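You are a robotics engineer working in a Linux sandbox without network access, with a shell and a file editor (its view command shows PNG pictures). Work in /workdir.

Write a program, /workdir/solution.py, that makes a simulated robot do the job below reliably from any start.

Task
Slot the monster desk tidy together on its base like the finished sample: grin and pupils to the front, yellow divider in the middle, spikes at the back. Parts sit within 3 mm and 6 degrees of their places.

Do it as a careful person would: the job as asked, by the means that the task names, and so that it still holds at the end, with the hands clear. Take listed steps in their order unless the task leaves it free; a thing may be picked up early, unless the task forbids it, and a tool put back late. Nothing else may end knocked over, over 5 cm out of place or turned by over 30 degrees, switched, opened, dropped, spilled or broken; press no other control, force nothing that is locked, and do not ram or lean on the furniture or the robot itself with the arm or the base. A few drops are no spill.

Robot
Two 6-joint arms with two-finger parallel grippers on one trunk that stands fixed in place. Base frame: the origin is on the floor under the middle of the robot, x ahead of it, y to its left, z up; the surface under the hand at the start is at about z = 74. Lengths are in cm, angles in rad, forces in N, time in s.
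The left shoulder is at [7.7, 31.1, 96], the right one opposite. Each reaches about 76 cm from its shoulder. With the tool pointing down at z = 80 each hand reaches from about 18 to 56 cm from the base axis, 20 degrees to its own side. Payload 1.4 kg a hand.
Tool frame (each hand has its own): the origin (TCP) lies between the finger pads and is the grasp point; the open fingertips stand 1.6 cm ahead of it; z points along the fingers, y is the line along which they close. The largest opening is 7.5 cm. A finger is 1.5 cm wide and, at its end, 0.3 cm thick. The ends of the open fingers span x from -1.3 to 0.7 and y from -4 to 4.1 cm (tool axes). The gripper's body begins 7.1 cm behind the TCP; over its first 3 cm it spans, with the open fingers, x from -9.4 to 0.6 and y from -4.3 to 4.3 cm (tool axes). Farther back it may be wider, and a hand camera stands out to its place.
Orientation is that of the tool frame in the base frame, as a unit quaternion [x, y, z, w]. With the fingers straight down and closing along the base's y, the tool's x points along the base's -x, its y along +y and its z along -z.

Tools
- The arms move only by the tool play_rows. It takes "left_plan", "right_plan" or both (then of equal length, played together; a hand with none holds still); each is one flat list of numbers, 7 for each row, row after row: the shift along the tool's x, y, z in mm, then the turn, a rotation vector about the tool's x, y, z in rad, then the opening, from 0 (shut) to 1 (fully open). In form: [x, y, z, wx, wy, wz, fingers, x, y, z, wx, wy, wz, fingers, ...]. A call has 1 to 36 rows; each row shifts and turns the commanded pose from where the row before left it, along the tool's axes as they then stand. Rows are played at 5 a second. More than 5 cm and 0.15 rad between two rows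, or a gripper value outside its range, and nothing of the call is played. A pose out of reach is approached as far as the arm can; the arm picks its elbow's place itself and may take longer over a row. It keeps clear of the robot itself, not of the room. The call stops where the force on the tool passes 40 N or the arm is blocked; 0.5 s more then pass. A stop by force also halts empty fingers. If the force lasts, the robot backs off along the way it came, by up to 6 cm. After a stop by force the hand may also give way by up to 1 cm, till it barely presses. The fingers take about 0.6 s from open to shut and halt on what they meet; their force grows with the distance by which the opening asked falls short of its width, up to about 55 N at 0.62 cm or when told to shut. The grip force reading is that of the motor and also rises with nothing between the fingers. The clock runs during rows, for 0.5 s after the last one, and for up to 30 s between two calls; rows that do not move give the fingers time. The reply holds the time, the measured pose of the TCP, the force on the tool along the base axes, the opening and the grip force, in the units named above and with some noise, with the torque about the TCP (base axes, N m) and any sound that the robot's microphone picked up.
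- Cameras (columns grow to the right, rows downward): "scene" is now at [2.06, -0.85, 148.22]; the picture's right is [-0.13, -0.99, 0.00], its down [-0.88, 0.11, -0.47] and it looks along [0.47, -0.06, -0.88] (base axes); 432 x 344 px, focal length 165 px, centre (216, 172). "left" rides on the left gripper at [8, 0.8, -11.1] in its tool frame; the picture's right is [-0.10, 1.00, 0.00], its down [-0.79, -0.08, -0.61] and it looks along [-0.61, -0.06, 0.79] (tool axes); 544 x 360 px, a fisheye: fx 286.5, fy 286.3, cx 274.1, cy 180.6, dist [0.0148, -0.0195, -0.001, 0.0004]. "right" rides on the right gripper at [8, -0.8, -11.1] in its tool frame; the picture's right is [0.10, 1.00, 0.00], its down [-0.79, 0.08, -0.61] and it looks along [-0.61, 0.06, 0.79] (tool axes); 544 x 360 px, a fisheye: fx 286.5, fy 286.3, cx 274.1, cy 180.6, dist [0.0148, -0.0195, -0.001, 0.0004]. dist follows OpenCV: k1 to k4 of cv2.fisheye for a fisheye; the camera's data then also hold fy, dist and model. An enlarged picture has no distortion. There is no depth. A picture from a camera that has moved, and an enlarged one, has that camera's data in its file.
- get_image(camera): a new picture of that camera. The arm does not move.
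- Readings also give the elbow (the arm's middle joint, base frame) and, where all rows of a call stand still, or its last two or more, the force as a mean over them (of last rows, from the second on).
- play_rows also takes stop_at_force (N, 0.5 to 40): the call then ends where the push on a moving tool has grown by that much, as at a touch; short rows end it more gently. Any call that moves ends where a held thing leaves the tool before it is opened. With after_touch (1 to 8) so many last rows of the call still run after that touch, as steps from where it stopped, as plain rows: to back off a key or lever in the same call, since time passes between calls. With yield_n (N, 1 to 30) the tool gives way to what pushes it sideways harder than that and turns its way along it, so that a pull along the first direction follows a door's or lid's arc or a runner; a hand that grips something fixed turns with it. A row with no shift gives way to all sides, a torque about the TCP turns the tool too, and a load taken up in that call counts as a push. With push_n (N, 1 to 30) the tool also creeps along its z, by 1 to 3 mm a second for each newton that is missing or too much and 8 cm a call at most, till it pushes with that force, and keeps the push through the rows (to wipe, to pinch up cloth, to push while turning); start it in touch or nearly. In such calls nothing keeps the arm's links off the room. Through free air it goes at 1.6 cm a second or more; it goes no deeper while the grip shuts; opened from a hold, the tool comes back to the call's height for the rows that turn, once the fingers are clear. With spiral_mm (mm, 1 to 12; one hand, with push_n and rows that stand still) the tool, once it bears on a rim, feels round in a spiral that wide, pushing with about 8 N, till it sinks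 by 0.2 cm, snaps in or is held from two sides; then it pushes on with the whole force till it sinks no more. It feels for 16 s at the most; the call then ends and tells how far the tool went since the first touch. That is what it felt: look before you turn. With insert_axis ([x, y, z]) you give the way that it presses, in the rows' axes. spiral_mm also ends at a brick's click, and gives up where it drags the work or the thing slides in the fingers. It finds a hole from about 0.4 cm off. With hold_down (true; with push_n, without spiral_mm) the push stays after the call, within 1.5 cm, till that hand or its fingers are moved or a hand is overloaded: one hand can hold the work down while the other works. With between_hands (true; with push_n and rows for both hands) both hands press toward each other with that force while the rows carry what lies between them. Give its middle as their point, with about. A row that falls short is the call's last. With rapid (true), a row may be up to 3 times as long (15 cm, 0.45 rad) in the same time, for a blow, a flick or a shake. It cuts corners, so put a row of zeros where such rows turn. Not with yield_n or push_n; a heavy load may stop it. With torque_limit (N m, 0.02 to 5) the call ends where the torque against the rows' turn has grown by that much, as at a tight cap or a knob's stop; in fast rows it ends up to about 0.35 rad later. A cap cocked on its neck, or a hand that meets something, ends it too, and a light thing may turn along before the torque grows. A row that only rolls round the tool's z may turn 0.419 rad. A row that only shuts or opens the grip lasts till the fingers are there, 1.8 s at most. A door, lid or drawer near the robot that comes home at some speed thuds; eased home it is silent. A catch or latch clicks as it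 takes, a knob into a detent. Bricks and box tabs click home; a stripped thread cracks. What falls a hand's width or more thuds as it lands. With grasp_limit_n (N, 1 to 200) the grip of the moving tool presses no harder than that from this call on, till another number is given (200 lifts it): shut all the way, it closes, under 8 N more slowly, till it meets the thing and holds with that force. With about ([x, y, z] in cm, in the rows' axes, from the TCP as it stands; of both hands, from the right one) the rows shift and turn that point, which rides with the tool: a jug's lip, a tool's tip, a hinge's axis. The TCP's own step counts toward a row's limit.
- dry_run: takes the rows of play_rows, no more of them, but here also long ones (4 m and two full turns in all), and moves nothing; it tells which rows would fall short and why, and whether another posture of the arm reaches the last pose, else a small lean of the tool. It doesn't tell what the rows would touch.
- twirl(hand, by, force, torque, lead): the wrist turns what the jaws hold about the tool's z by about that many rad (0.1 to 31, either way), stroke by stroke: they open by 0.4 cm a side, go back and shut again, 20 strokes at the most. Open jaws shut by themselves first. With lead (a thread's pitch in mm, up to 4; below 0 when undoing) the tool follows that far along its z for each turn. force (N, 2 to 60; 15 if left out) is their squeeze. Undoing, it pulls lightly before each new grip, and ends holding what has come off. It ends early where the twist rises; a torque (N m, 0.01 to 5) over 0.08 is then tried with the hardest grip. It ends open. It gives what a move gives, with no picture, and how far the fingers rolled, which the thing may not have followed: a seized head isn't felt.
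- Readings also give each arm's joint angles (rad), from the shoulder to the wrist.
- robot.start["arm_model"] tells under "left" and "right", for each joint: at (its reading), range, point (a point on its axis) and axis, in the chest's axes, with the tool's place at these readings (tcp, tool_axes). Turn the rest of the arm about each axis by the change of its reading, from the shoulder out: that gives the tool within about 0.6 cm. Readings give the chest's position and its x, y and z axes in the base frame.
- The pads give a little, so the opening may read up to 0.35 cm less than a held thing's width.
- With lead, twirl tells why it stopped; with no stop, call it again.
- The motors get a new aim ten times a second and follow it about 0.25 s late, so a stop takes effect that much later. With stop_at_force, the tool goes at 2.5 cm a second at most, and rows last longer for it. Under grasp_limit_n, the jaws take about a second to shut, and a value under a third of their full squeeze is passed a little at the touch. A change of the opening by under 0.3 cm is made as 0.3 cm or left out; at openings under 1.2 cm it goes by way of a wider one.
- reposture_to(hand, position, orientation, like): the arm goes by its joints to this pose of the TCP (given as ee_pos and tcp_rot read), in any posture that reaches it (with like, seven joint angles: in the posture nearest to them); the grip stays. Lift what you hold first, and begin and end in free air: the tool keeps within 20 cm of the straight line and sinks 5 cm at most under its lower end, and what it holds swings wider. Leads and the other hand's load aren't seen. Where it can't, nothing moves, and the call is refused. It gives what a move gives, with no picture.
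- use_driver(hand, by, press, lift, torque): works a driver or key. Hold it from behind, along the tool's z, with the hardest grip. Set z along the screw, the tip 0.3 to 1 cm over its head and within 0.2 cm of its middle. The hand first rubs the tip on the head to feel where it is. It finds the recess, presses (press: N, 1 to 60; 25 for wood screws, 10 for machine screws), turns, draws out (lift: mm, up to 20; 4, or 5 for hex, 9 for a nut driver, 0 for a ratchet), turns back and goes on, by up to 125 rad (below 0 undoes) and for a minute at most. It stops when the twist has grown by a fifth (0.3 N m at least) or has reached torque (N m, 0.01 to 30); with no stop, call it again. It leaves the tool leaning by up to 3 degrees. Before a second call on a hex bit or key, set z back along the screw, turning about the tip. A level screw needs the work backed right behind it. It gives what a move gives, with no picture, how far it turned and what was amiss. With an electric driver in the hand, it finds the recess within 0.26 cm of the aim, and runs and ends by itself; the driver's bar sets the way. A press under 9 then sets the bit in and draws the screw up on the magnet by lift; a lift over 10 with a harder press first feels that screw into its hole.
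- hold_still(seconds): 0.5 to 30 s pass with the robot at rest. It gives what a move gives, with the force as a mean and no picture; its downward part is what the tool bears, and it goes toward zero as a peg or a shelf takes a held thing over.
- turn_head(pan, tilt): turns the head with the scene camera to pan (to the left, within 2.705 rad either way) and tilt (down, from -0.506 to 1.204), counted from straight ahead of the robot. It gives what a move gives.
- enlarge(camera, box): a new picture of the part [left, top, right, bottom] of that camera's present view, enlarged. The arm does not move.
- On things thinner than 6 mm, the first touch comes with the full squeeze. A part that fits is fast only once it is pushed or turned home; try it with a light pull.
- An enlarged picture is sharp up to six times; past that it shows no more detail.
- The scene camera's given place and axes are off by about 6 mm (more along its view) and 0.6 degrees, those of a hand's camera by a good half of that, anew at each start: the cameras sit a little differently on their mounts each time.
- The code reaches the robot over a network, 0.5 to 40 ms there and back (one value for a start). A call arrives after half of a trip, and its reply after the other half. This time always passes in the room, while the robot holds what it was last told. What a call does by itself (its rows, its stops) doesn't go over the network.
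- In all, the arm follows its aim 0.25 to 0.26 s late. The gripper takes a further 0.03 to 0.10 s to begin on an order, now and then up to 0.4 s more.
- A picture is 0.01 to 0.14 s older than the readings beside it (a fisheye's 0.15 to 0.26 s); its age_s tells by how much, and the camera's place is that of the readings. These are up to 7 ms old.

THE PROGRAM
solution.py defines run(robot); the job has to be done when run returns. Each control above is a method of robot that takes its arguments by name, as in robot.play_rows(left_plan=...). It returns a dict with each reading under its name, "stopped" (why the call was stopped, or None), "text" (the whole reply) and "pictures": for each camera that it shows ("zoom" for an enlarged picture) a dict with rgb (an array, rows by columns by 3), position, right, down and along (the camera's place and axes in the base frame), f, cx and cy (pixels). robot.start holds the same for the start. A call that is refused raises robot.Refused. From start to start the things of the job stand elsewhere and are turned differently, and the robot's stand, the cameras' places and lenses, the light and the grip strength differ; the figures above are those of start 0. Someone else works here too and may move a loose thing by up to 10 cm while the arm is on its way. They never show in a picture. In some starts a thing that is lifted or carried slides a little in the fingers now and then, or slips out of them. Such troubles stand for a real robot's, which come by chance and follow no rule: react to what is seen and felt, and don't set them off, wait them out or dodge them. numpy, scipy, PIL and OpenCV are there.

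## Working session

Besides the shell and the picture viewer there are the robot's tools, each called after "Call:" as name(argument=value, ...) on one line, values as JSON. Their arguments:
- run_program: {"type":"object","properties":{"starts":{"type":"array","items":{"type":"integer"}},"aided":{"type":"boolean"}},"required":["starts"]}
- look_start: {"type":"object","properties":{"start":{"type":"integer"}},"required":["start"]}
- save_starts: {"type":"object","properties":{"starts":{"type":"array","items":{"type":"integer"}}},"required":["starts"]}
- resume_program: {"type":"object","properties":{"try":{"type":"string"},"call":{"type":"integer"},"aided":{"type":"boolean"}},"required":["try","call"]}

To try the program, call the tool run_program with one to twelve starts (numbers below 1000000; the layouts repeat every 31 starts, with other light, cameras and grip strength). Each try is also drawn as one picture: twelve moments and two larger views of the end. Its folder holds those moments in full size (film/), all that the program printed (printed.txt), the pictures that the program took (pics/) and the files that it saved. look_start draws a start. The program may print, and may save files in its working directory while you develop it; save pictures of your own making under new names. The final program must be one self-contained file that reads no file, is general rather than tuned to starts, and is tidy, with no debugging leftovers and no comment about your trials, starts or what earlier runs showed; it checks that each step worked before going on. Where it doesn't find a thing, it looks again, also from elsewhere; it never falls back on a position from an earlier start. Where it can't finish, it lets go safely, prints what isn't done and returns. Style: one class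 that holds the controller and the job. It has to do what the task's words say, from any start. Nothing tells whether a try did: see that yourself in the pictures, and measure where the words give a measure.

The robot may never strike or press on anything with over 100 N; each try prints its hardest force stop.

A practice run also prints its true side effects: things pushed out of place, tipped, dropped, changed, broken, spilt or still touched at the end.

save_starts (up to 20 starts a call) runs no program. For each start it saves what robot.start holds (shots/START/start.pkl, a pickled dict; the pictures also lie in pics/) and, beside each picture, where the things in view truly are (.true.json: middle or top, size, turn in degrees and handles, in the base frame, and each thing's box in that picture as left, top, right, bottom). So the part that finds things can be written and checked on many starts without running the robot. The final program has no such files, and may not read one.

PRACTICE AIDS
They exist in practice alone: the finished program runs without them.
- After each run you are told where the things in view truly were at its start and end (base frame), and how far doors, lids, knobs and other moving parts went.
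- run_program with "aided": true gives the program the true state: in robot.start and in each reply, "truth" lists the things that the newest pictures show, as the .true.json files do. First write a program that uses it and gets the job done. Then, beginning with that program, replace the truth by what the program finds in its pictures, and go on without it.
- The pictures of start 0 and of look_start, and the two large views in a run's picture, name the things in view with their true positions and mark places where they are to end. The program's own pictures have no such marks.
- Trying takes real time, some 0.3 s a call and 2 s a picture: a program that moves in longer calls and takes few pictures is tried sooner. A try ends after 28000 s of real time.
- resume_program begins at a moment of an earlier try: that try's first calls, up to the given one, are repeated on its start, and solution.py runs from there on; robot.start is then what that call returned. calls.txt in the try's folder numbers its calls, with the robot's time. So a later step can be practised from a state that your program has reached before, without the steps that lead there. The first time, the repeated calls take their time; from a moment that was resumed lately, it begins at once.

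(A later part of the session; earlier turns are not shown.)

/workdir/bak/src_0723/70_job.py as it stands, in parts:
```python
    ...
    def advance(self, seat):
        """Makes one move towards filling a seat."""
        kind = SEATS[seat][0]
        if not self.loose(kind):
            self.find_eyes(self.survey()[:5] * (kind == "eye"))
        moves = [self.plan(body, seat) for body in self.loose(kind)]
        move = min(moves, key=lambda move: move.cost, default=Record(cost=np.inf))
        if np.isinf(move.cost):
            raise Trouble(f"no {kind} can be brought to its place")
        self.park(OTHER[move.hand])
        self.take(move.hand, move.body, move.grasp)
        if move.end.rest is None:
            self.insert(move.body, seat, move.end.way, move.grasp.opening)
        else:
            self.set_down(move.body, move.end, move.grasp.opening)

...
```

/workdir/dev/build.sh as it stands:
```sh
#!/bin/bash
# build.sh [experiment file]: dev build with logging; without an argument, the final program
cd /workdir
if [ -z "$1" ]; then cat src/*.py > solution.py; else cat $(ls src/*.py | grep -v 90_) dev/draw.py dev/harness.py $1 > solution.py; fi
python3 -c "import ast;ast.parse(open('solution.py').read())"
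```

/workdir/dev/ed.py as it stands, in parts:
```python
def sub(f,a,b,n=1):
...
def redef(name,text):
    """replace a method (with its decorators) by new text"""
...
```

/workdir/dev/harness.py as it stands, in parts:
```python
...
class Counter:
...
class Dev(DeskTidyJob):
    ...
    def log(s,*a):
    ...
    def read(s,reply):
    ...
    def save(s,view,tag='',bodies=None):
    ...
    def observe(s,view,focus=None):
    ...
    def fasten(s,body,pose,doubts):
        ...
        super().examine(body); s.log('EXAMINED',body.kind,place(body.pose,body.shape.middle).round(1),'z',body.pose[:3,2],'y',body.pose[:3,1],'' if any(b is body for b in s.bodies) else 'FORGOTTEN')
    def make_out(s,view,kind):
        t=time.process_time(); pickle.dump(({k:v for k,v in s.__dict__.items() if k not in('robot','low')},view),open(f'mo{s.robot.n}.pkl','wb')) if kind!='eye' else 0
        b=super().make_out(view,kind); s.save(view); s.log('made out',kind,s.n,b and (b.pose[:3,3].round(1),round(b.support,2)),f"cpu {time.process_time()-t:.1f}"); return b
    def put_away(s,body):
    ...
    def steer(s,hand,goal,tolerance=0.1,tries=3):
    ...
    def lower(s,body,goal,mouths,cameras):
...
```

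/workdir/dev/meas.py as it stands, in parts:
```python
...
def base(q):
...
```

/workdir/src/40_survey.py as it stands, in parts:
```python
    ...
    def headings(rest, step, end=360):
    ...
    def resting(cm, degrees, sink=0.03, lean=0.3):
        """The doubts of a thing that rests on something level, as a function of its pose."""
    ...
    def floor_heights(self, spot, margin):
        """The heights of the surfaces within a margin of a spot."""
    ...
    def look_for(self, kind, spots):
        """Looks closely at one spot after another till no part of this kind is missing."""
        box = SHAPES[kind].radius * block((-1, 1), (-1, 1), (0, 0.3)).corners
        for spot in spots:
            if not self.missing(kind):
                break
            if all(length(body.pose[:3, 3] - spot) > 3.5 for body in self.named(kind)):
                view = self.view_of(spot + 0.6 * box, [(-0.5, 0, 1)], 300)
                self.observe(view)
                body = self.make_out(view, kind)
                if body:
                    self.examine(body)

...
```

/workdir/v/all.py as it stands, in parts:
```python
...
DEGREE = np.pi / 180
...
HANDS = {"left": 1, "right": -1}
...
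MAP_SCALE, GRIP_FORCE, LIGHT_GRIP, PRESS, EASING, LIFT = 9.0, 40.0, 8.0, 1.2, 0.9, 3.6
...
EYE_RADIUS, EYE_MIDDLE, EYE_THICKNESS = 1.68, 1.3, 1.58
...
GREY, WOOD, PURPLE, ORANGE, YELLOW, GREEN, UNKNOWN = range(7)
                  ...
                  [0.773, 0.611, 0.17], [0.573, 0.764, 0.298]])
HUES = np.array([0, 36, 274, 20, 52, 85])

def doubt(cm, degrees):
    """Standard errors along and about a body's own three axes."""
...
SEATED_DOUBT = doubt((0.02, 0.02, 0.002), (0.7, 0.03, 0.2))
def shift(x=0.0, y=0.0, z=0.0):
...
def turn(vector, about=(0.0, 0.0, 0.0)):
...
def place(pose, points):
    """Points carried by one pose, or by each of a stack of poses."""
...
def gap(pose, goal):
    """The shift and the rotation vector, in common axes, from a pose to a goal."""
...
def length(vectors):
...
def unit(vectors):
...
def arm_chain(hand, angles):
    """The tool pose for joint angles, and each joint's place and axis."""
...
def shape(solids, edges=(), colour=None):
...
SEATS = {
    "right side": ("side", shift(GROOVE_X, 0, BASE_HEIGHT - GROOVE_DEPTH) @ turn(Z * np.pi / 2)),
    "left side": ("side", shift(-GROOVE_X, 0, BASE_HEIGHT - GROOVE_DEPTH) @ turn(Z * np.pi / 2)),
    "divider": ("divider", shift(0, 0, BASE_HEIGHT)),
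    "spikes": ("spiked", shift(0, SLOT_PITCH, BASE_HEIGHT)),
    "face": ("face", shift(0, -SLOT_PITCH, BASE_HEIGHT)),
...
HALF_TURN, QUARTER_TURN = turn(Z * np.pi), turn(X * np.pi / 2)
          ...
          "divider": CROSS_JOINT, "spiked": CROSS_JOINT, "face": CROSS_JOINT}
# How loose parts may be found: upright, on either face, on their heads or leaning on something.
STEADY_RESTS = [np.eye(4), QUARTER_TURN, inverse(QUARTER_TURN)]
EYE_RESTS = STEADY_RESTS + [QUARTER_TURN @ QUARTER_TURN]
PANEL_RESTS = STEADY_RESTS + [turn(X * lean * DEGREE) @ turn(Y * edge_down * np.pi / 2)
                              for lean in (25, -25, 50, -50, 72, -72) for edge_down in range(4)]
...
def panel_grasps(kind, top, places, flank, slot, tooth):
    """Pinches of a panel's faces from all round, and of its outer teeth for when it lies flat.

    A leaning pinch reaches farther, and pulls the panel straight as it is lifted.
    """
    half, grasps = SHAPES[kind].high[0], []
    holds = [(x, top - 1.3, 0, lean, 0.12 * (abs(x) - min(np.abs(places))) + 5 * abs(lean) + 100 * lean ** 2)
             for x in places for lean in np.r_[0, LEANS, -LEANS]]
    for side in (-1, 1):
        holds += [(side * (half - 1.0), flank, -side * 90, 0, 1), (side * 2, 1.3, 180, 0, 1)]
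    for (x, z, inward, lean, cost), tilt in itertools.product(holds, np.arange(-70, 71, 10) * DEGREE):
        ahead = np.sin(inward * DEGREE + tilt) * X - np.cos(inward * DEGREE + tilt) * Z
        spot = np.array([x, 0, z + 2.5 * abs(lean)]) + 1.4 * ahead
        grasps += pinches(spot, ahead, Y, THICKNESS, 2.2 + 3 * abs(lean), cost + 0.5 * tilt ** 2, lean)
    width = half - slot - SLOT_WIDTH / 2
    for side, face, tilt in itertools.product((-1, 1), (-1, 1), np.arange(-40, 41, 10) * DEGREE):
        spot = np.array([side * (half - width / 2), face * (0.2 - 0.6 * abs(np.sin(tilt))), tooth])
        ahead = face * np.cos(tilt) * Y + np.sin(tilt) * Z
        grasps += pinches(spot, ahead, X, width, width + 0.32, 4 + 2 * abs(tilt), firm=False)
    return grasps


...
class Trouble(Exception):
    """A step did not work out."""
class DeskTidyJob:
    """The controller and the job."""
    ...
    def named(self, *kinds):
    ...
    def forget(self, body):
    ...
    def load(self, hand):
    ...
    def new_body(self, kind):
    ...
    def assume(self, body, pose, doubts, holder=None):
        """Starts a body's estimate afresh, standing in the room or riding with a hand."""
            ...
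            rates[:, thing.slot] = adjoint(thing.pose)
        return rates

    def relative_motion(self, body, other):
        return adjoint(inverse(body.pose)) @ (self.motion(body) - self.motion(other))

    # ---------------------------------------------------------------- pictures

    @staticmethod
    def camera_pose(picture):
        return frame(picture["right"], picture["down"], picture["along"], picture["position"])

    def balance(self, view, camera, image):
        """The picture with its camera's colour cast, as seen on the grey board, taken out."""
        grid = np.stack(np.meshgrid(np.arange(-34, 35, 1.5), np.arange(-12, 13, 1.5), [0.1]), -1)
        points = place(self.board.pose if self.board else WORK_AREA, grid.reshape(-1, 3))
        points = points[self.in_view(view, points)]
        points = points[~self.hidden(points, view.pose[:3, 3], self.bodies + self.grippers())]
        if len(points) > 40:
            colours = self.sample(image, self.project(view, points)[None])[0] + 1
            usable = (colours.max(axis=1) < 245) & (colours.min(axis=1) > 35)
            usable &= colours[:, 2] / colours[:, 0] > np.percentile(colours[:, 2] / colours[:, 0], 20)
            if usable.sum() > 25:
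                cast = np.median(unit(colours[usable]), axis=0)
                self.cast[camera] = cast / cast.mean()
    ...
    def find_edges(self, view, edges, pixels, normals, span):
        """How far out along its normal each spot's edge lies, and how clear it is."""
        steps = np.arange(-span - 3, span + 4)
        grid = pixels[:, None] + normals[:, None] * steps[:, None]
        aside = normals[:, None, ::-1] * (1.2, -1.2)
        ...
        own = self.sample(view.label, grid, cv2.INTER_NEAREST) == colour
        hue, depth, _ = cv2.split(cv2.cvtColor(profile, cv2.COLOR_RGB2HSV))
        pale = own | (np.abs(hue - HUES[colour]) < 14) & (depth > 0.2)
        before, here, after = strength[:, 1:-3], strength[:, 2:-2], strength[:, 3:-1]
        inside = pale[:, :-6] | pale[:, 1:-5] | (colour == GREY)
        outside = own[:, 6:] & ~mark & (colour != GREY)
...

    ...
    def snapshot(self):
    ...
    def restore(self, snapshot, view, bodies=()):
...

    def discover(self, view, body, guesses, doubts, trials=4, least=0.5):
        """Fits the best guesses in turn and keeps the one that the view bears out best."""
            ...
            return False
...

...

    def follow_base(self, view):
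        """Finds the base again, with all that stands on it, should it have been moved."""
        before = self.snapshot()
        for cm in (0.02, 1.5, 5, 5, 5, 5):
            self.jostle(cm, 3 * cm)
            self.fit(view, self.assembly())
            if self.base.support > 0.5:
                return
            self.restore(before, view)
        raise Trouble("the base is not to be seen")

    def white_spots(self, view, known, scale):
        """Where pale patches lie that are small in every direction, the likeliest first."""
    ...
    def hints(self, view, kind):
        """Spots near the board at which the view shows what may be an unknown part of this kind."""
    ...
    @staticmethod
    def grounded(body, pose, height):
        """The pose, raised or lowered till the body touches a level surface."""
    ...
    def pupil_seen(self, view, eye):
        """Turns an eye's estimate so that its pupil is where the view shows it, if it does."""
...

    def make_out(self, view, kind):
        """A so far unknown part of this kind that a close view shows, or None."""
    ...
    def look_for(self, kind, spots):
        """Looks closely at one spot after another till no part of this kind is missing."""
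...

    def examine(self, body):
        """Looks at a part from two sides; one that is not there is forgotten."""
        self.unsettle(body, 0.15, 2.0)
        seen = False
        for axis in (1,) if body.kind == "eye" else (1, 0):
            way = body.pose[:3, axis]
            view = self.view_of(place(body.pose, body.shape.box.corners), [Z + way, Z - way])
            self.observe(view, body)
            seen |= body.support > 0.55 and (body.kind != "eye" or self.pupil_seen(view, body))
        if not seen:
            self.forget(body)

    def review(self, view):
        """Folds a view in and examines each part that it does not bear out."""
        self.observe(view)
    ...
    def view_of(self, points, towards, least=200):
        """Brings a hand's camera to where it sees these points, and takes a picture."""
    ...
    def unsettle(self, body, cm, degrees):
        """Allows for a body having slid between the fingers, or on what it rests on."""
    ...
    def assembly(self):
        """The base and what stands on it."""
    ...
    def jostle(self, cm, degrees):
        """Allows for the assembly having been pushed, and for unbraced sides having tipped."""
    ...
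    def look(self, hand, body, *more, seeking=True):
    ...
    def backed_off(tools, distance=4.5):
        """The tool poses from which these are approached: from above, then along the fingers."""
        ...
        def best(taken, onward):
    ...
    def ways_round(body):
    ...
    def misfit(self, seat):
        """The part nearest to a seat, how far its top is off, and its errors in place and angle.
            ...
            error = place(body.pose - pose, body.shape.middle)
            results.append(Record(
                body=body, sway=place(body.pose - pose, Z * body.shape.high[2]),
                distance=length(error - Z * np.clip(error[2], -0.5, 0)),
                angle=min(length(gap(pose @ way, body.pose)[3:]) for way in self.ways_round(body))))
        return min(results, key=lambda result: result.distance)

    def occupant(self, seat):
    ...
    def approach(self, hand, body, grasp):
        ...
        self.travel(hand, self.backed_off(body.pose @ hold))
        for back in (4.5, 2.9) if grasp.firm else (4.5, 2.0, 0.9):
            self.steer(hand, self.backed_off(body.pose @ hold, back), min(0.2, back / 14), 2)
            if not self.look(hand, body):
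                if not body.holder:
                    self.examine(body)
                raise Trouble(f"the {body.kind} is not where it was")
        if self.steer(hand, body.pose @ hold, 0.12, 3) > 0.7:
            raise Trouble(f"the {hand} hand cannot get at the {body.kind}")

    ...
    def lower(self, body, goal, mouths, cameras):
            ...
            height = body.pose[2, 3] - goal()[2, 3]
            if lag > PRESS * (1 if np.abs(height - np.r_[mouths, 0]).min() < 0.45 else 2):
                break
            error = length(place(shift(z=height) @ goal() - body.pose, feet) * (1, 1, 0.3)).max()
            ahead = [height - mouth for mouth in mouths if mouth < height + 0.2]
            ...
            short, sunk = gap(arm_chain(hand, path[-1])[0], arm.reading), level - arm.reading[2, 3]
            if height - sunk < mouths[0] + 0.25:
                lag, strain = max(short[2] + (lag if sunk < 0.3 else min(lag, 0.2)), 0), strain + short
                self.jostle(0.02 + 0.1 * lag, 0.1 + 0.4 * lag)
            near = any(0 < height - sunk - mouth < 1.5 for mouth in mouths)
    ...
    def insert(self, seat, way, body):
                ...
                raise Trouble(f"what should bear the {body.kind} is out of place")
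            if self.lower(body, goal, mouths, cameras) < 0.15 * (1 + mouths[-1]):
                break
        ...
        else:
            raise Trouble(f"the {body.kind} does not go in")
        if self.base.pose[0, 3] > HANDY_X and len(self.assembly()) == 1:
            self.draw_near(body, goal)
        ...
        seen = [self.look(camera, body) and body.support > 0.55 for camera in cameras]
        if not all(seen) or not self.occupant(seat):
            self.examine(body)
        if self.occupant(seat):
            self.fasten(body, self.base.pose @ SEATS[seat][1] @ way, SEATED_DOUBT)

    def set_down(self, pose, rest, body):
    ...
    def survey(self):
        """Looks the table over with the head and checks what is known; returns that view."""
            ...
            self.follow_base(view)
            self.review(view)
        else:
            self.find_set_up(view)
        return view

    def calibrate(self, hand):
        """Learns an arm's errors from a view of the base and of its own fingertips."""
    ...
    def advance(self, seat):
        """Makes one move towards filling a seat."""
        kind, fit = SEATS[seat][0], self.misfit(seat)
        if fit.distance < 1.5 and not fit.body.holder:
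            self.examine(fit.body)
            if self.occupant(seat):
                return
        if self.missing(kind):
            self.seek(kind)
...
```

View /workdir/v/m.png

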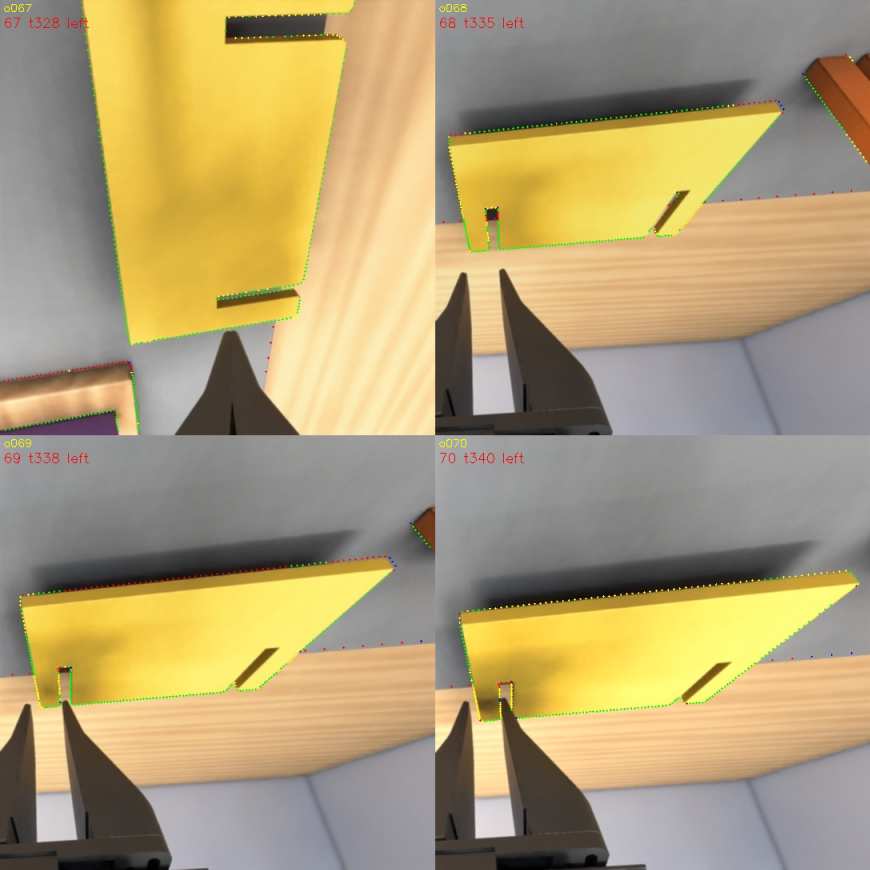

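```bash
cd /workdir && cp -r src bak/src_1040 && cat > /tmp/e1.py <<'E'
exec(open('/workdir/dev/ed.py').read())
# overexposure
sub('30','''        hue, depth, _ = cv2.split(cv2.cvtColor(profile, cv2.COLOR_RGB2HSV))
        pale = own | (np.abs(hue - HUES[colour]) < 14) & (depth > 0.2)''','''        hue, depth, value = cv2.split(cv2.cvtColor(profile, cv2.COLOR_RGB2HSV))
        pale = own | np.where(depth > 0.2, np.abs(hue - HUES[colour]) < 14, value > GLARE)''')
sub('10','HUES = np.array([0, 36, 274, 20, 52, 85])','HUES, GLARE = np.array([0, 36, 274, 20, 52, 85]), 240')
redef('discover','''
    def best_fit(self, view, body, poses, doubts, least=0.0, favour=0.0):
        """Fits a body from each pose in turn and keeps the fit that the view bears out best.

        The first pose may be favoured by some support.
        """
        before, anchor, results = self.snapshot(), body.anchor, []
        for pose in poses:
            self.assume(body, pose, doubts(pose))
            self.fit(view, [body])
            merit = (body.support - 0.35 + favour * (not results)) * np.sqrt(len(body.spots))
            results.append((merit, body.support, pose, self.snapshot()))
            self.restore(before, view)
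        merit, support, pose, after = max(results, key=lambda result: result[0], default=[0] * 4)
        found = support >= least and merit >= 1.5
        body.anchor, body.support = pose if found else anchor, support
        self.restore(after if found else before, view, [body])
        return found

    def discover(self, view, body, guesses, doubts, trials=4, least=0.5):
        """Adds a body to what is known if one of the best guesses at its pose proves right."""
        poses = [pose for _, pose in sorted(guesses, key=lambda guess: -guess[0])[:trials]]
        found = self.best_fit(view, body, poses, doubts, least)
        self.bodies += [body] * bool(found)
        return found
''')
redef('follow_base','''
    def follow_base(self, view):
        """Finds the base again, with all that stands on it, should it have been moved."""
        before = self.snapshot()
        for cm, bodies in itertools.product((0.02, 1.5, 5, 5, 5), (self.assembly(), [self.base])):
            self.jostle(cm, 3 * cm)
            self.fit(view, bodies)
            if self.base.support > 0.5:
                return
            self.restore(before, view)
        raise Trouble("the base is not to be seen")
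''')
sub('40','''    def make_out(self''','''    def find_flat(self, view, eye):
        """Tries an eye at every roll on its rim, which only its small flat gives away."""
        floor = self.lowest(eye, eye.pose)
        sight, poses = unit(place(eye.pose, EYE_MIDDLE * Z) - view.pose[:3, 3]), []
        for angle in np.arange(20) * np.pi / 10:
            pose = eye.pose @ turn(Y * angle, EYE_MIDDLE * Z)
            poses.append(shift(*sight * (floor - self.lowest(eye, pose)) / min(sight[2], -0.3)) @ pose)
        self.best_fit(view, eye, poses, lambda pose: doubt(0.15, (2, 5, 2)), favour=0.04)

    def make_out(self''')
redef('grounded','''
    @staticmethod
    def lowest(body, pose):
        return place(pose, np.vstack([piece.corners for piece in body.shape.solids]))[:, 2].min()

    def grounded(self, body, pose, height):
        """The pose, raised or lowered till the body touches a level surface."""
        return shift(z=height - self.lowest(body, pose)) @ pose
''')
redef('examine','''
    def examine(self, body):
        """Looks at a panel from two sides, or an eye in the face; what is not there is forgotten."""
        self.unsettle(body, 0.15, 2.0)
        seen = False
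        for axis in (1,) if body.kind == "eye" else (1, 0):
            way = body.pose[:3, axis]
            view = self.view_of(place(body.pose, body.shape.box.corners), [Z + way, Z - way])
            if self.observe(view, body) and body.kind == "eye":
                self.find_flat(view, body)
            seen |= body.support > 0.55 and (body.kind != "eye" or self.pupil_seen(view, body))
        if not seen:
            self.forget(body)
''')
sub('10','EYE_RESTS = STEADY_RESTS + [QUARTER_TURN @ QUARTER_TURN]','EYE_RESTS = STEADY_RESTS + [turn(Y * roll * DEGREE) for roll in (70, 125, 180)]')
sub('10','# How loose parts may be found: upright, on either face, on their heads or leaning on something.','# How loose parts may be found: upright, on either face, rolled over or leaning on something.')
sub('10','itertools.product((-1, 1), (-1, 1), np.arange(-40, 41, 10) * DEGREE)','itertools.product((-1, 1), (-1, 1), np.arange(-70, 71, 10) * DEGREE)')
sub('10','width + 0.32, 4 + 2 * abs(tilt), firm=False)','width + 0.32, 4 + 3 * tilt ** 2, firm=False)')
# approach
sub('70','''        for back in (4.5, 2.9) if grasp.firm else (4.5, 2.0, 0.9):
            self.steer(hand, self.backed_off(body.pose @ hold, back), min(0.2, back / 14), 2)
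            if not self.look(hand, body):
                if not body.holder:
                    self.examine(body)
                raise Trouble(f"the {body.kind} is not where it was")
''','''        for back in (4.5, 2.9) if grasp.firm else (4.5, 2.0, 0.9):
            self.steer(hand, self.backed_off(body.pose @ hold, back), min(0.2, back / 14), 2)
            if not self.look(hand, body):
                if not body.holder:
                    self.examine(body)
                raise Trouble(f"the {body.kind} is not where it was")
        self.steer(hand, self.backed_off(body.pose @ hold, back), back / 12, 3)
''')
# lower
sub('70','''            if lag > PRESS * (1 if np.abs(height - np.r_[mouths, 0]).min() < 0.45 else 2):
                break
''','''            pressed = lag > PRESS * (1 if np.abs(height - np.r_[mouths, 0]).min() < 0.45 else 2)
            if pressed or cameras and height < -0.8:
                break
''')
sub('70','''            if height - sunk < mouths[0] + 0.25:
                lag, strain = max(short[2] + (lag if sunk < 0.3 else min(lag, 0.2)), 0), strain + short
                self.jostle''','''            lag = max(short[2] + (lag if sunk < 0.3 else min(lag, 0.2)), 0)
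            if height - sunk < mouths[0] + 0.25 or lag > 0.8:
                strain = strain + short
                self.jostle''')
sub('70','if self.lower(body, goal, mouths, cameras) < 0.15 * (1 + mouths[-1]):','if -0.8 < self.lower(body, goal, mouths, cameras) < 0.15 * (1 + mouths[-1]):')
sub('70','''        else:
            raise Trouble(f"the {body.kind} does not go in")''','''        else:
            if body.kind == "eye":
                self.put_away(body)
            raise Trouble(f"the {body.kind} does not go in")''')
sub('70','''        if not all(seen) or not self.occupant(seat):
            self.examine(body)
        if self.occupant(seat):
            self.fasten(body, self.base.pose @ SEATS[seat][1] @ way, SEATED_DOUBT)
''','''        if not all(seen):
            self.examine(body)
        self.check(seat)

    def check(self, seat):
        """Whether a seat is filled; a part that seems to be a little off gets two more looks."""
        for _ in range(2):
            fit = self.misfit(seat)
            if fit.distance < 1.5 and not fit.body.holder and not self.occupant(seat):
                self.examine(fit.body)
        if self.occupant(seat):
            self.fasten(self.occupant(seat), self.misfit(seat).home, SEATED_DOUBT)
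        return bool(self.occupant(seat))
''')
sub('70','''        kind, fit = SEATS[seat][0], self.misfit(seat)
        if fit.distance < 1.5 and not fit.body.holder:
            self.examine(fit.body)
            if self.occupant(seat):
                return
''','''        kind = SEATS[seat][0]
        if self.check(seat):
            return
''')
sub('60','''            results.append(Record(
                body=body, sway=place(body.pose - pose, Z * body.shape.high[2]),
                distance=length(error - Z * np.clip(error[2], -0.5, 0)),
                angle=min(length(gap(pose @ way, body.pose)[3:]) for way in self.ways_round(body))))
''','''            home = max((pose @ way for way in self.ways_round(body)),
                       key=lambda home: home[:3, 0] @ body.pose[:3, 0])
            results.append(Record(
                body=body, home=home, sway=place(body.pose - pose, Z * body.shape.high[2]),
                distance=length(error - Z * np.clip(error[2], -0.5, 0)),
                angle=length(gap(home, body.pose)[3:])))
''')
sub('70','''        if not self.look(hand, body):
            self.examine(body)

    def hand_over''','''        self.look(hand, body)
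        self.examine(body)

    def hand_over''')
sub('70','''            self.review(view)

    def open_seats''','''            self.review(view)
            for eye in self.named("eye"):
                self.pupil_seen(view, eye)

    def open_seats''')
E
python3 /tmp/e1.py && cat >> dev/harness.py <<'E'
_ff=Dev.find_flat
def find_flat(s,view,eye):
    pickle.dump(({k:v for k,v in s.__dict__.items() if k not in('robot','low')},view,eye),open(f'ff{s.robot.n}.pkl','wb'))
    p,s0=eye.pose.copy(),eye.support; _ff(s,view,eye); s.save(view)
    s.log('FLAT',s.n,f"{s0:.2f}->{eye.support:.2f} turned {length(gap(p,eye.pose)[3:])/DEGREE:.0f} tilt {np.degrees(np.arccos(eye.pose[2,2])):.0f} yaw {np.degrees(np.arctan2(eye.pose[1,0],eye.pose[0,0])):.0f}",place(eye.pose,eye.shape.middle).round(1),'true',[(t['centre'],t['tilt'],t['yaw']) for t in s.truth or [] if 'eye' in t['name'] and length(np.array(t['centre'])-eye.pose[:3,3])<4])
Dev.find_flat=find_flat
E
cat > dev/x12.py <<'E'
# drop tests: opens the fingers briefly during the first seconds of chosen parts' trips
import random
class Dropper(Dev):
    armed=None
    def take(s,hand,body,grasp):
        first=not body.holder
        if first and s.todo.get(body.kind,0)>0:
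            s.todo[body.kind]-=1; s.armed=[hand,body,body.pose[:3,3].copy(),s.rnd.choice([2.6,3,3.3,4.5,5,6,7,8,10,12]),]
        super().take(hand,body,grasp)
    def play(s,hand,path=(),opening=None,still=0,**o):
        path=np.reshape(path,(-1,6))
        if s.armed and s.armed[0]==hand and s.armed[1].holder==hand and len(path):
            _,body,p0,d=s.armed; a=s.arms[hand]
            tools=arm_chain(hand,path)[0]; far=length(tools[:,:3,3]-a.reading[:3,3]+body.pose[:3,3]-p0)>d
            if far.any():
                k=far.argmax()+1; s.armed=None; w=a.width
                super().play(hand,path[:k]); super().play(hand,path[k:k+2],opening=w+0.7,still=2)
                s.log('DROPPED',body.kind,d); super().play(hand,opening=0,still=4); return False
        return super().play(hand,path,opening,still,**o)
def run(robot):
    j=Dropper(Counter(robot)); j.rnd=random.Random(int(1000*robot.start['left_ee_pos'][0]+10*robot.start['right_ee_pos'][2]))
    j.todo=dict(divider=1,spiked=1); j.todo[j.rnd.choice(['side','face'])]=1; j.todo['eye']=1
    try: j.run()
    except Exception: j.log(traceback.format_exc()); print('EXC',traceback.format_exc()[-200:])
    j.log('real',round(time.time()-j.t0),'cpu',round(time.process_time()))
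E
cat > dev/x13.py <<'E'
def experiment(j):
    view=j.survey(); spots=j.hints(view,'eye')[:3]
    for h in HANDS: j.calibrate(h)
    j.look_for('eye',spots); print(len(j.named('eye')))
E
dev/build.sh dev/x13.py
```

```text
(no output)
```

Call:
run_program(starts=[97,7,17,15], aided=true)

```text
start 97: the program ran to its end; ended at 86 s after 30 calls; force stops 0; side effects: none; picture: runs/039_start97/film.png
truly, at the start (base frame, cm): side panel middle [44.5, 29.5, 79.2], turned -90.0 degrees; side panel middle [44.5, 44.0, 79.2], turned -90.0 degrees; spiked panel middle [57.0, 45.0, 80.9], turned -90.0 degrees; divider panel middle [60.5, 29.5, 78.9], turned -90.0 degrees; face panel middle [46.0, -5.5, 79.5], turned -90.0 degrees; wooden eye middle [38.5, -35.7, 75.5], turned 82.0 degrees; wooden eye middle [50.9, -5.1, 76.4], turned -131.0 degrees; red jumper middle [53.3, -54.9, 76.7], its own corners (two of the hem, then the upper outer ends) [[54.2, -45.6, 74.5], [58.6, -66.1, 74.2], [52.2, -57.0, 74.1], [51.1, -55.7, 74.1]], the middle of its top edge [60.5, -57.3, 74.2], 15% lying open; finished desk tidy middle [58.3, -20.5, 81.6], turned -90.0 degrees
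truly, at the end (base frame, cm): side panel middle [44.5, 29.5, 79.2], turned -90.0 degrees; side panel middle [44.5, 44.0, 79.2], turned -90.0 degrees; spiked panel middle [57.0, 45.0, 80.9], turned -90.0 degrees; divider panel middle [60.5, 29.5, 78.9], turned -90.0 degrees; face panel middle [46.0, -5.5, 79.5], turned -90.0 degrees; wooden eye middle [38.5, -35.7, 75.5], turned 82.0 degrees; wooden eye middle [50.9, -5.1, 76.4], turned -131.0 degrees; desk tidy base middle [50.5, 12.0, 75.6], turned -90.0 degrees; desk tidy project board middle [49.5, 12.0, 75.4], turned -90.0 degrees; finished desk tidy middle [58.3, -20.5, 81.6], turned -90.0 degrees; red jumper middle [53.3, -54.9, 76.7], its own corners (two of the hem, then the upper outer ends) [[54.2, -45.6, 74.5], [58.6, -66.1, 74.2], [52.2, -57.0, 74.1], [51.1, -55.7, 74.1]], the middle of its top edge [60.5, -57.3, 74.2], 15% lying open
1

start 7: the program ran to its end; ended at 89 s after 27 calls; force stops 0; side effects: none; picture: runs/039_start7/film.png
truly, at the start (base frame, cm): side panel middle [34.5, 29.5, 79.2], turned -90.0 degrees; side panel middle [34.5, 44.0, 79.2], turned -90.0 degrees; spiked panel middle [47.0, 45.0, 80.9], turned -90.0 degrees; divider panel middle [50.5, 29.5, 78.9], turned -90.0 degrees; face panel middle [36.0, -5.5, 79.5], turned -90.0 degrees; wooden eye middle [26.1, 5.9, 76.4], turned -109.0 degrees; wooden eye middle [22.7, -30.4, 74.8], turned -30.0 degrees; desk tidy base middle [40.5, 12.0, 75.6], turned -90.0 degrees; desk tidy project board middle [39.5, 12.0, 75.4], turned -90.0 degrees; finished desk tidy middle [48.3, -20.5, 81.6], turned -90.0 degrees
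truly, at the end (base frame, cm): side panel middle [34.5, 29.5, 79.2], turned -90.0 degrees; side panel middle [34.5, 44.0, 79.2], turned -90.0 degrees; spiked panel middle [47.0, 45.0, 80.9], turned -90.0 degrees; divider panel middle [50.5, 29.5, 78.9], turned -90.0 degrees; face panel middle [36.0, -5.5, 79.5], turned -90.0 degrees; wooden eye middle [26.1, 5.9, 76.4], turned -109.0 degrees; wooden eye middle [22.7, -30.4, 74.8], turned -30.0 degrees; desk tidy base middle [40.5, 12.0, 75.6], turned -90.0 degrees; desk tidy project board middle [39.5, 12.0, 75.4], turned -90.0 degrees; finished desk tidy middle [48.3, -20.5, 81.6], turned -90.0 degrees; red jumper middle [43.3, -54.9, 76.7], its own corners (two of the hem, then the upper outer ends) [[44.2, -45.6, 74.5], [48.6, -66.1, 74.2], [42.2, -57.0, 74.1], [41.1, -55.7, 74.1]], the middle of its top edge [50.5, -57.3, 74.2], 15% lying open
2

start 17: the program ran to its end; ended at 70 s after 24 calls; force stops 0; side effects: none; picture: runs/039_start17/film.png
truly, at the start (base frame, cm): side panel middle [44.5, 24.5, 79.2], turned -90.0 degrees; side panel middle [44.5, 39.0, 79.2], turned -90.0 degrees; spiked panel middle [57.0, 40.0, 80.9], turned -90.0 degrees; divider panel middle [60.5, 24.5, 78.9], turned -90.0 degrees; face panel middle [46.0, -10.5, 79.5], turned -90.0 degrees; wooden eye middle [57.7, -6.8, 76.4], turned -107.0 degrees; wooden eye middle [45.4, -36.4, 74.8], turned 39.0 degrees; red jumper middle [53.3, -59.9, 76.7], its own corners (two of the hem, then the upper outer ends) [[54.2, -50.6, 74.5], [58.5, -71.1, 74.2], [52.2, -62.0, 74.1], [51.0, -60.7, 74.1]], the middle of its top edge [60.5, -62.4, 74.2], 15% lying open; finished desk tidy middle [58.3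, -25.5, 81.6], turned -90.0 degrees
truly, at the end (base frame, cm): side panel middle [44.5, 24.5, 79.2], turned -90.0 degrees; side panel middle [44.5, 39.0, 79.2], turned -90.0 degrees; spiked panel middle [57.0, 40.0, 80.9], turned -90.0 degrees; divider panel middle [60.5, 24.5, 78.9], turned -90.0 degrees; face panel middle [46.0, -10.5, 79.5], turned -90.0 degrees; wooden eye middle [57.7, -6.8, 76.4], turned -107.0 degrees; wooden eye middle [45.4, -36.4, 74.8], turned 39.0 degrees; desk tidy base middle [50.5, 7.0, 75.6], turned -90.0 degrees; desk tidy project board middle [49.5, 7.0, 75.4], turned -90.0 degrees; finished desk tidy middle [58.3, -25.5, 81.6], turned -90.0 degrees
2

start 15: the program ran to its end; ended at 70 s after 25 calls; force stops 0; side effects: none; picture: runs/039_start15/film.png
truly, at the start (base frame, cm): side panel middle [49.5, 9.5, 79.2], turned -90.0 degrees; side panel middle [49.5, 24.0, 79.2], turned -90.0 degrees; spiked panel middle [62.0, 25.0, 80.9], turned -90.0 degrees; divider panel middle [65.5, 9.5, 78.9], turned -90.0 degrees; face panel middle [51.0, -25.5, 79.5], turned -90.0 degrees; wooden eye middle [52.5, -50.7, 75.5], turned -4.0 degrees; wooden eye middle [52.0, -42.5, 76.4], turned 149.0 degrees; finished desk tidy middle [63.3, -40.5, 81.6], turned -90.0 degrees
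truly, at the end (base frame, cm): side panel middle [49.5, 9.5, 79.2], turned -90.0 degrees; side panel middle [49.5, 24.0, 79.2], turned -90.0 degrees; spiked panel middle [62.0, 25.0, 80.9], turned -90.0 degrees; divider panel middle [65.5, 9.5, 78.9], turned -90.0 degrees; face panel middle [51.0, -25.5, 79.5], turned -90.0 degrees; wooden eye middle [52.5, -50.7, 75.5], turned -4.0 degrees; wooden eye middle [52.0, -42.5, 76.4], turned 149.0 degrees; finished desk tidy middle [63.3, -40.5, 81.6], turned -90.0 degrees; red jumper middle [58.3, -74.9, 76.7], its own corners (two of the hem, then the upper outer ends) [[59.2, -65.6, 74.5], [63.5, -86.1, 74.2], [57.2, -77.0, 74.1], [56.0, -75.7, 74.1]], the middle of its top edge [65.5, -77.4, 74.2], 15% lying open; desk tidy base middle [55.5, -8.0, 75.6], turned -90.0 degrees; desk tidy project board middle [54.5, -8.0, 75.4], turned -90.0 degrees
2
```

```bash
cd /workdir; grep -E "FLAT|made out|FORGOT" runs/039_*/log.txt | cut -c10-200; cd runs/039_start97; python3 ../../montage.py ../../v/m.png 4 0.6 o00[4-9].jpg o01*.jpg
```

```text
start15/log.txt:  47.2 #19 made out eye 5 (array([ 50.8, -42.2,  76.6]), np.float64(0.91)) cpu 1.8
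start15/log.txt:  55.4 #21 FLAT 7 0.71->0.97 turned 74 tilt 7 yaw -31 [ 52.4 -43.1  76.5] true [([52.0, -42.5, 76.4], 0, 149.0)]
start15/log.txt:  60.3 #23 made out eye 9 (array([ 54.2, -51.2,  74.9]), np.float64(1.0)) cpu 1.3
start15/log.txt:  69.8 #25 FLAT 11 0.86->0.99 turned 71 tilt 1 yaw 175 [ 52.9 -51.5  75.3] true [([52.5, -50.7, 75.5], 0, -4.0)]
start17/log.txt:  43.0 #18 made out eye 5 (array([ 44.5, -35. ,  74.8]), np.float64(0.89)) cpu 1.6
start17/log.txt:  51.9 #20 FLAT 7 0.91->1.00 turned 5 tilt 87 yaw 38 [ 45.5 -36.3  74.8] true [([45.4, -36.4, 74.8], 90, 39.0)]
start17/log.txt:  60.4 #22 made out eye 9 (array([57.8, -6.3, 74.9]), np.float64(0.97)) cpu 1.2
start17/log.txt:  70.4 #24 FLAT 11 1.00->1.00 turned 1 tilt 2 yaw -107 [57.8 -6.3 76.5] true [([57.7, -6.8, 76.4], 0, -107.0)]
start7/log.txt:  50.8 #18 made out eye 5 (array([ 22.2, -29. ,  74.8]), np.float64(0.85)) cpu 1.5
start7/log.txt:  59.9 #20 FLAT 7 1.00->1.00 turned 2 tilt 93 yaw 150 [ 21.5 -30.4  74.8] true [([22.7, -30.4, 74.8], 90, -30.0)]
start7/log.txt:  81.6 #25 made out eye 9 (array([26.5,  5.8, 74.9]), np.float64(1.0)) cpu 1.3
start7/log.txt:  88.9 #27 FLAT 11 0.92->0.91 turned 1 tilt 2 yaw 71 [26.5  5.9 76.5] true [([26.1, 5.9, 76.4], 0, -109.0)]
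start97/log.txt:  43.7 #18 made out eye 5 (array([ 38.2, -36.8,  75.4]), np.float64(0.96)) cpu 1.2
start97/log.txt:  48.6 #20 FLAT 7 0.75->0.96 turned 76 tilt 147 yaw -96 [ 38.5 -35.5  75.5] true [([38.5, -35.7, 75.5], 148, 82.0)]
start97/log.txt:  52.8 #22 made out eye 9 (array([ 27.2, -27.4,  75.3]), np.float64(0.79)) cpu 1.5
start97/log.txt:  60.6 #24 FLAT 11 0.77->0.75 turned 4 tilt 69 yaw -135 [ 28.3 -29.1  76.1] true []
start97/log.txt:  60.6 #24 EXAMINED eye [ 28.3 -29.1  76.1] z [ 0.16 -0.92  0.36] y [ 0.9  -0.01 -0.43] FORGOTTEN
start97/log.txt:  67.8 #26 made out eye 13 (array([43.6,  9.5, 76.2]), np.float64(0.66)) cpu 1.3
start97/log.txt:  85.9 #30 FLAT 15 0.35->0.51 turned 0 tilt 71 yaw -66 [43.7  8.2 76.5] true []
start97/log.txt:  85.9 #30 EXAMINED eye [43.7  8.2 76.5] z [ 0.13 -0.94  0.32] y [0.98 0.16 0.09] FORGOTTEN
```

View /workdir/v/m.png

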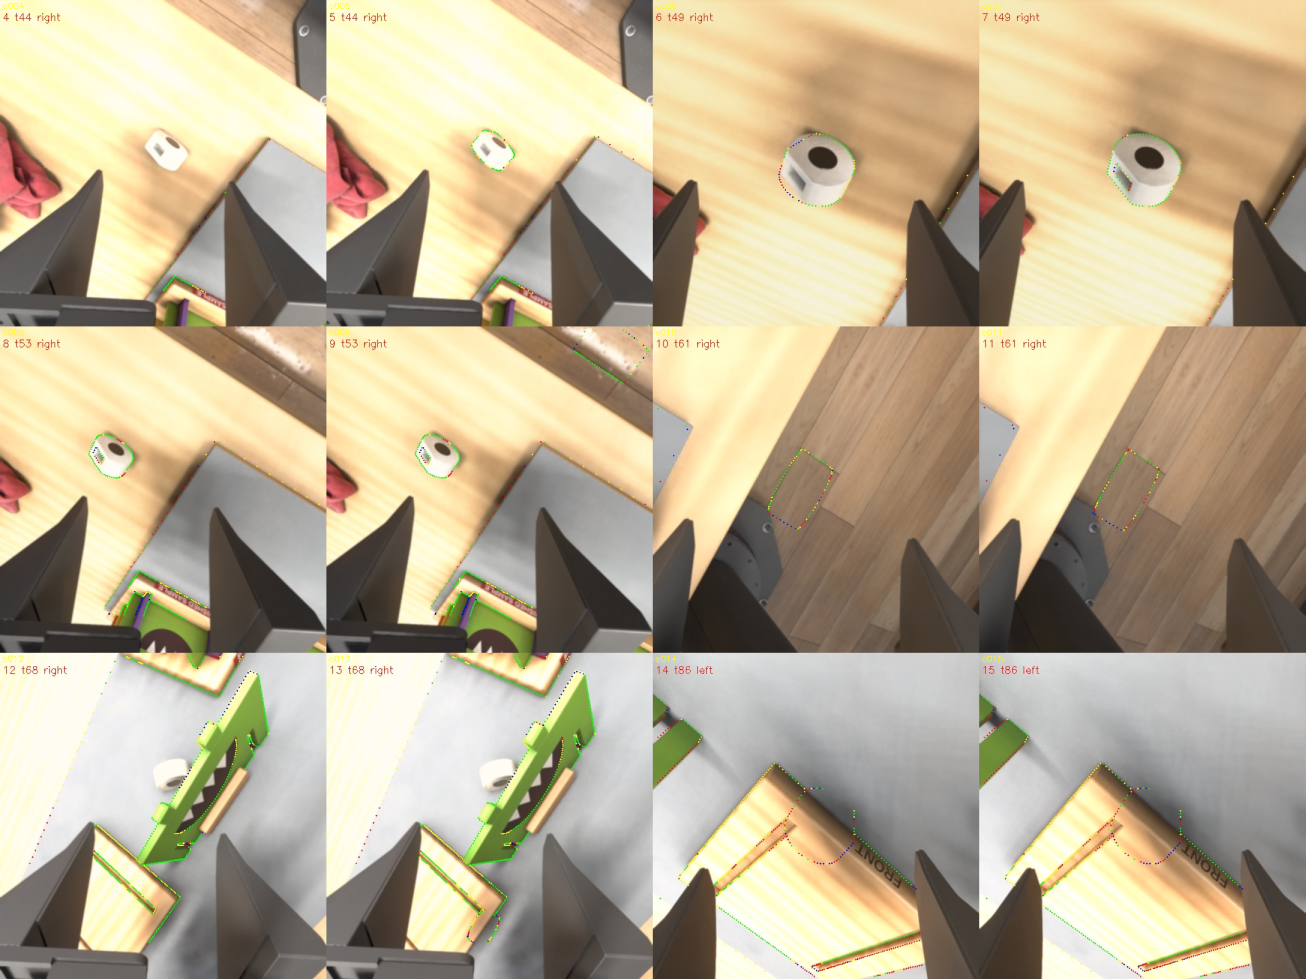

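```bash
cd /workdir && cat > /tmp/e2.py <<'E'
exec(open('/workdir/dev/ed.py').read())
sub('30','''        before, here, after = strength''','''        pale |= (colour == GREY) & (depth < 0.3)
        before, here, after = strength''')
sub('30','inside = pale[:, :-6] | pale[:, 1:-5] | (colour == GREY)','inside = pale[:, :-6] | pale[:, 1:-5]')
redef('make_out','''
    def make_out(self, view, kind, spot):
        """A so far unknown part of this kind that a close view of a spot shows, or None."""
        ways, radius, doubts = ((EYE_RESTS, 1.6, self.resting(0.3, 8, 0.05, 1.5)) if kind == "eye"
                                else (PANEL_RESTS, 3.9, self.resting(0.7, 8, 0.7, 8)))
        body, spots, guesses = self.new_body(kind), self.hints(view, kind)[:2], []
        if kind == "eye" and all(length((spot - hint)[:2]) > 1 for hint in spots):
            spots.append(spot)
        for spot in spots:
            rests = [self.grounded(body, pose, height) for height in self.floor_heights(spot, 1.5)
                     for way in ways for pose in self.headings(way, 15)]
            guesses += self.guesses(view, body, rests, spot, radius)
        return body if self.discover(view, body, guesses, doubts, 12, 0.6) else None
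''')
sub('40','body = self.make_out(view, kind)','body = self.make_out(view, kind, spot)')
s=open('/workdir/dev/harness.py').read()
s=s.replace("def make_out(s,view,kind):","def make_out(s,view,kind,spot):").replace(",view),open(f'mo{s.robot.n}.pkl','wb')) if kind!='eye' else 0",",view,kind,spot),open(f'mo{s.robot.n}.pkl','wb'))").replace("super().make_out(view,kind)","super().make_out(view,kind,spot)")
open('/workdir/dev/harness.py','w').write(s)
E
python3 /tmp/e2.py; cat > dev/t47.py <<'E'
exec(open('/workdir/dev/load.py').read())
for f in sorted(glob.glob(f'/workdir/runs/{sys.argv[1]}*/ff*.pkl')):
    d,view,eye=pickle.load(open(f,'rb')); j=DeskTidyJob.__new__(DeskTidyJob); j.__dict__=d; view.distances={}
    p=eye.pose.copy(); j.find_flat(view,eye); print(f[14:],f"{eye.support:.2f} {len(eye.spots)} tilt {np.degrees(np.arccos(eye.pose[2,2])):.0f}")
E
python3 dev/t47.py 039; grep -n "view.image = \|def guesses" -A3 src/40_survey.py | head; dev/build.sh dev/x12.py
```

```text
039_start15/ff21.pkl 0.97 65 tilt 7
039_start15/ff25.pkl 0.99 72 tilt 1
039_start17/ff20.pkl 1.00 59 tilt 87
039_start17/ff24.pkl 1.00 73 tilt 2
039_start7/ff20.pkl 1.00 59 tilt 93
039_start7/ff27.pkl 0.91 75 tilt 2
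039_start97/ff20.pkl 0.96 75 tilt 147
039_start97/ff24.pkl 0.04 69 tilt 72
039_start97/ff30.pkl 0.22 67 tilt 71
50:    def guesses(self, view, body, rests, spot, radius):
51-        """Scored poses of a body near a spot, one for each way of resting and heading."""
52-        pixel = length(view.pose[:3, 3] - spot) / view.focal
53-        pitch = max(radius / 28, 2 * pixel)
```

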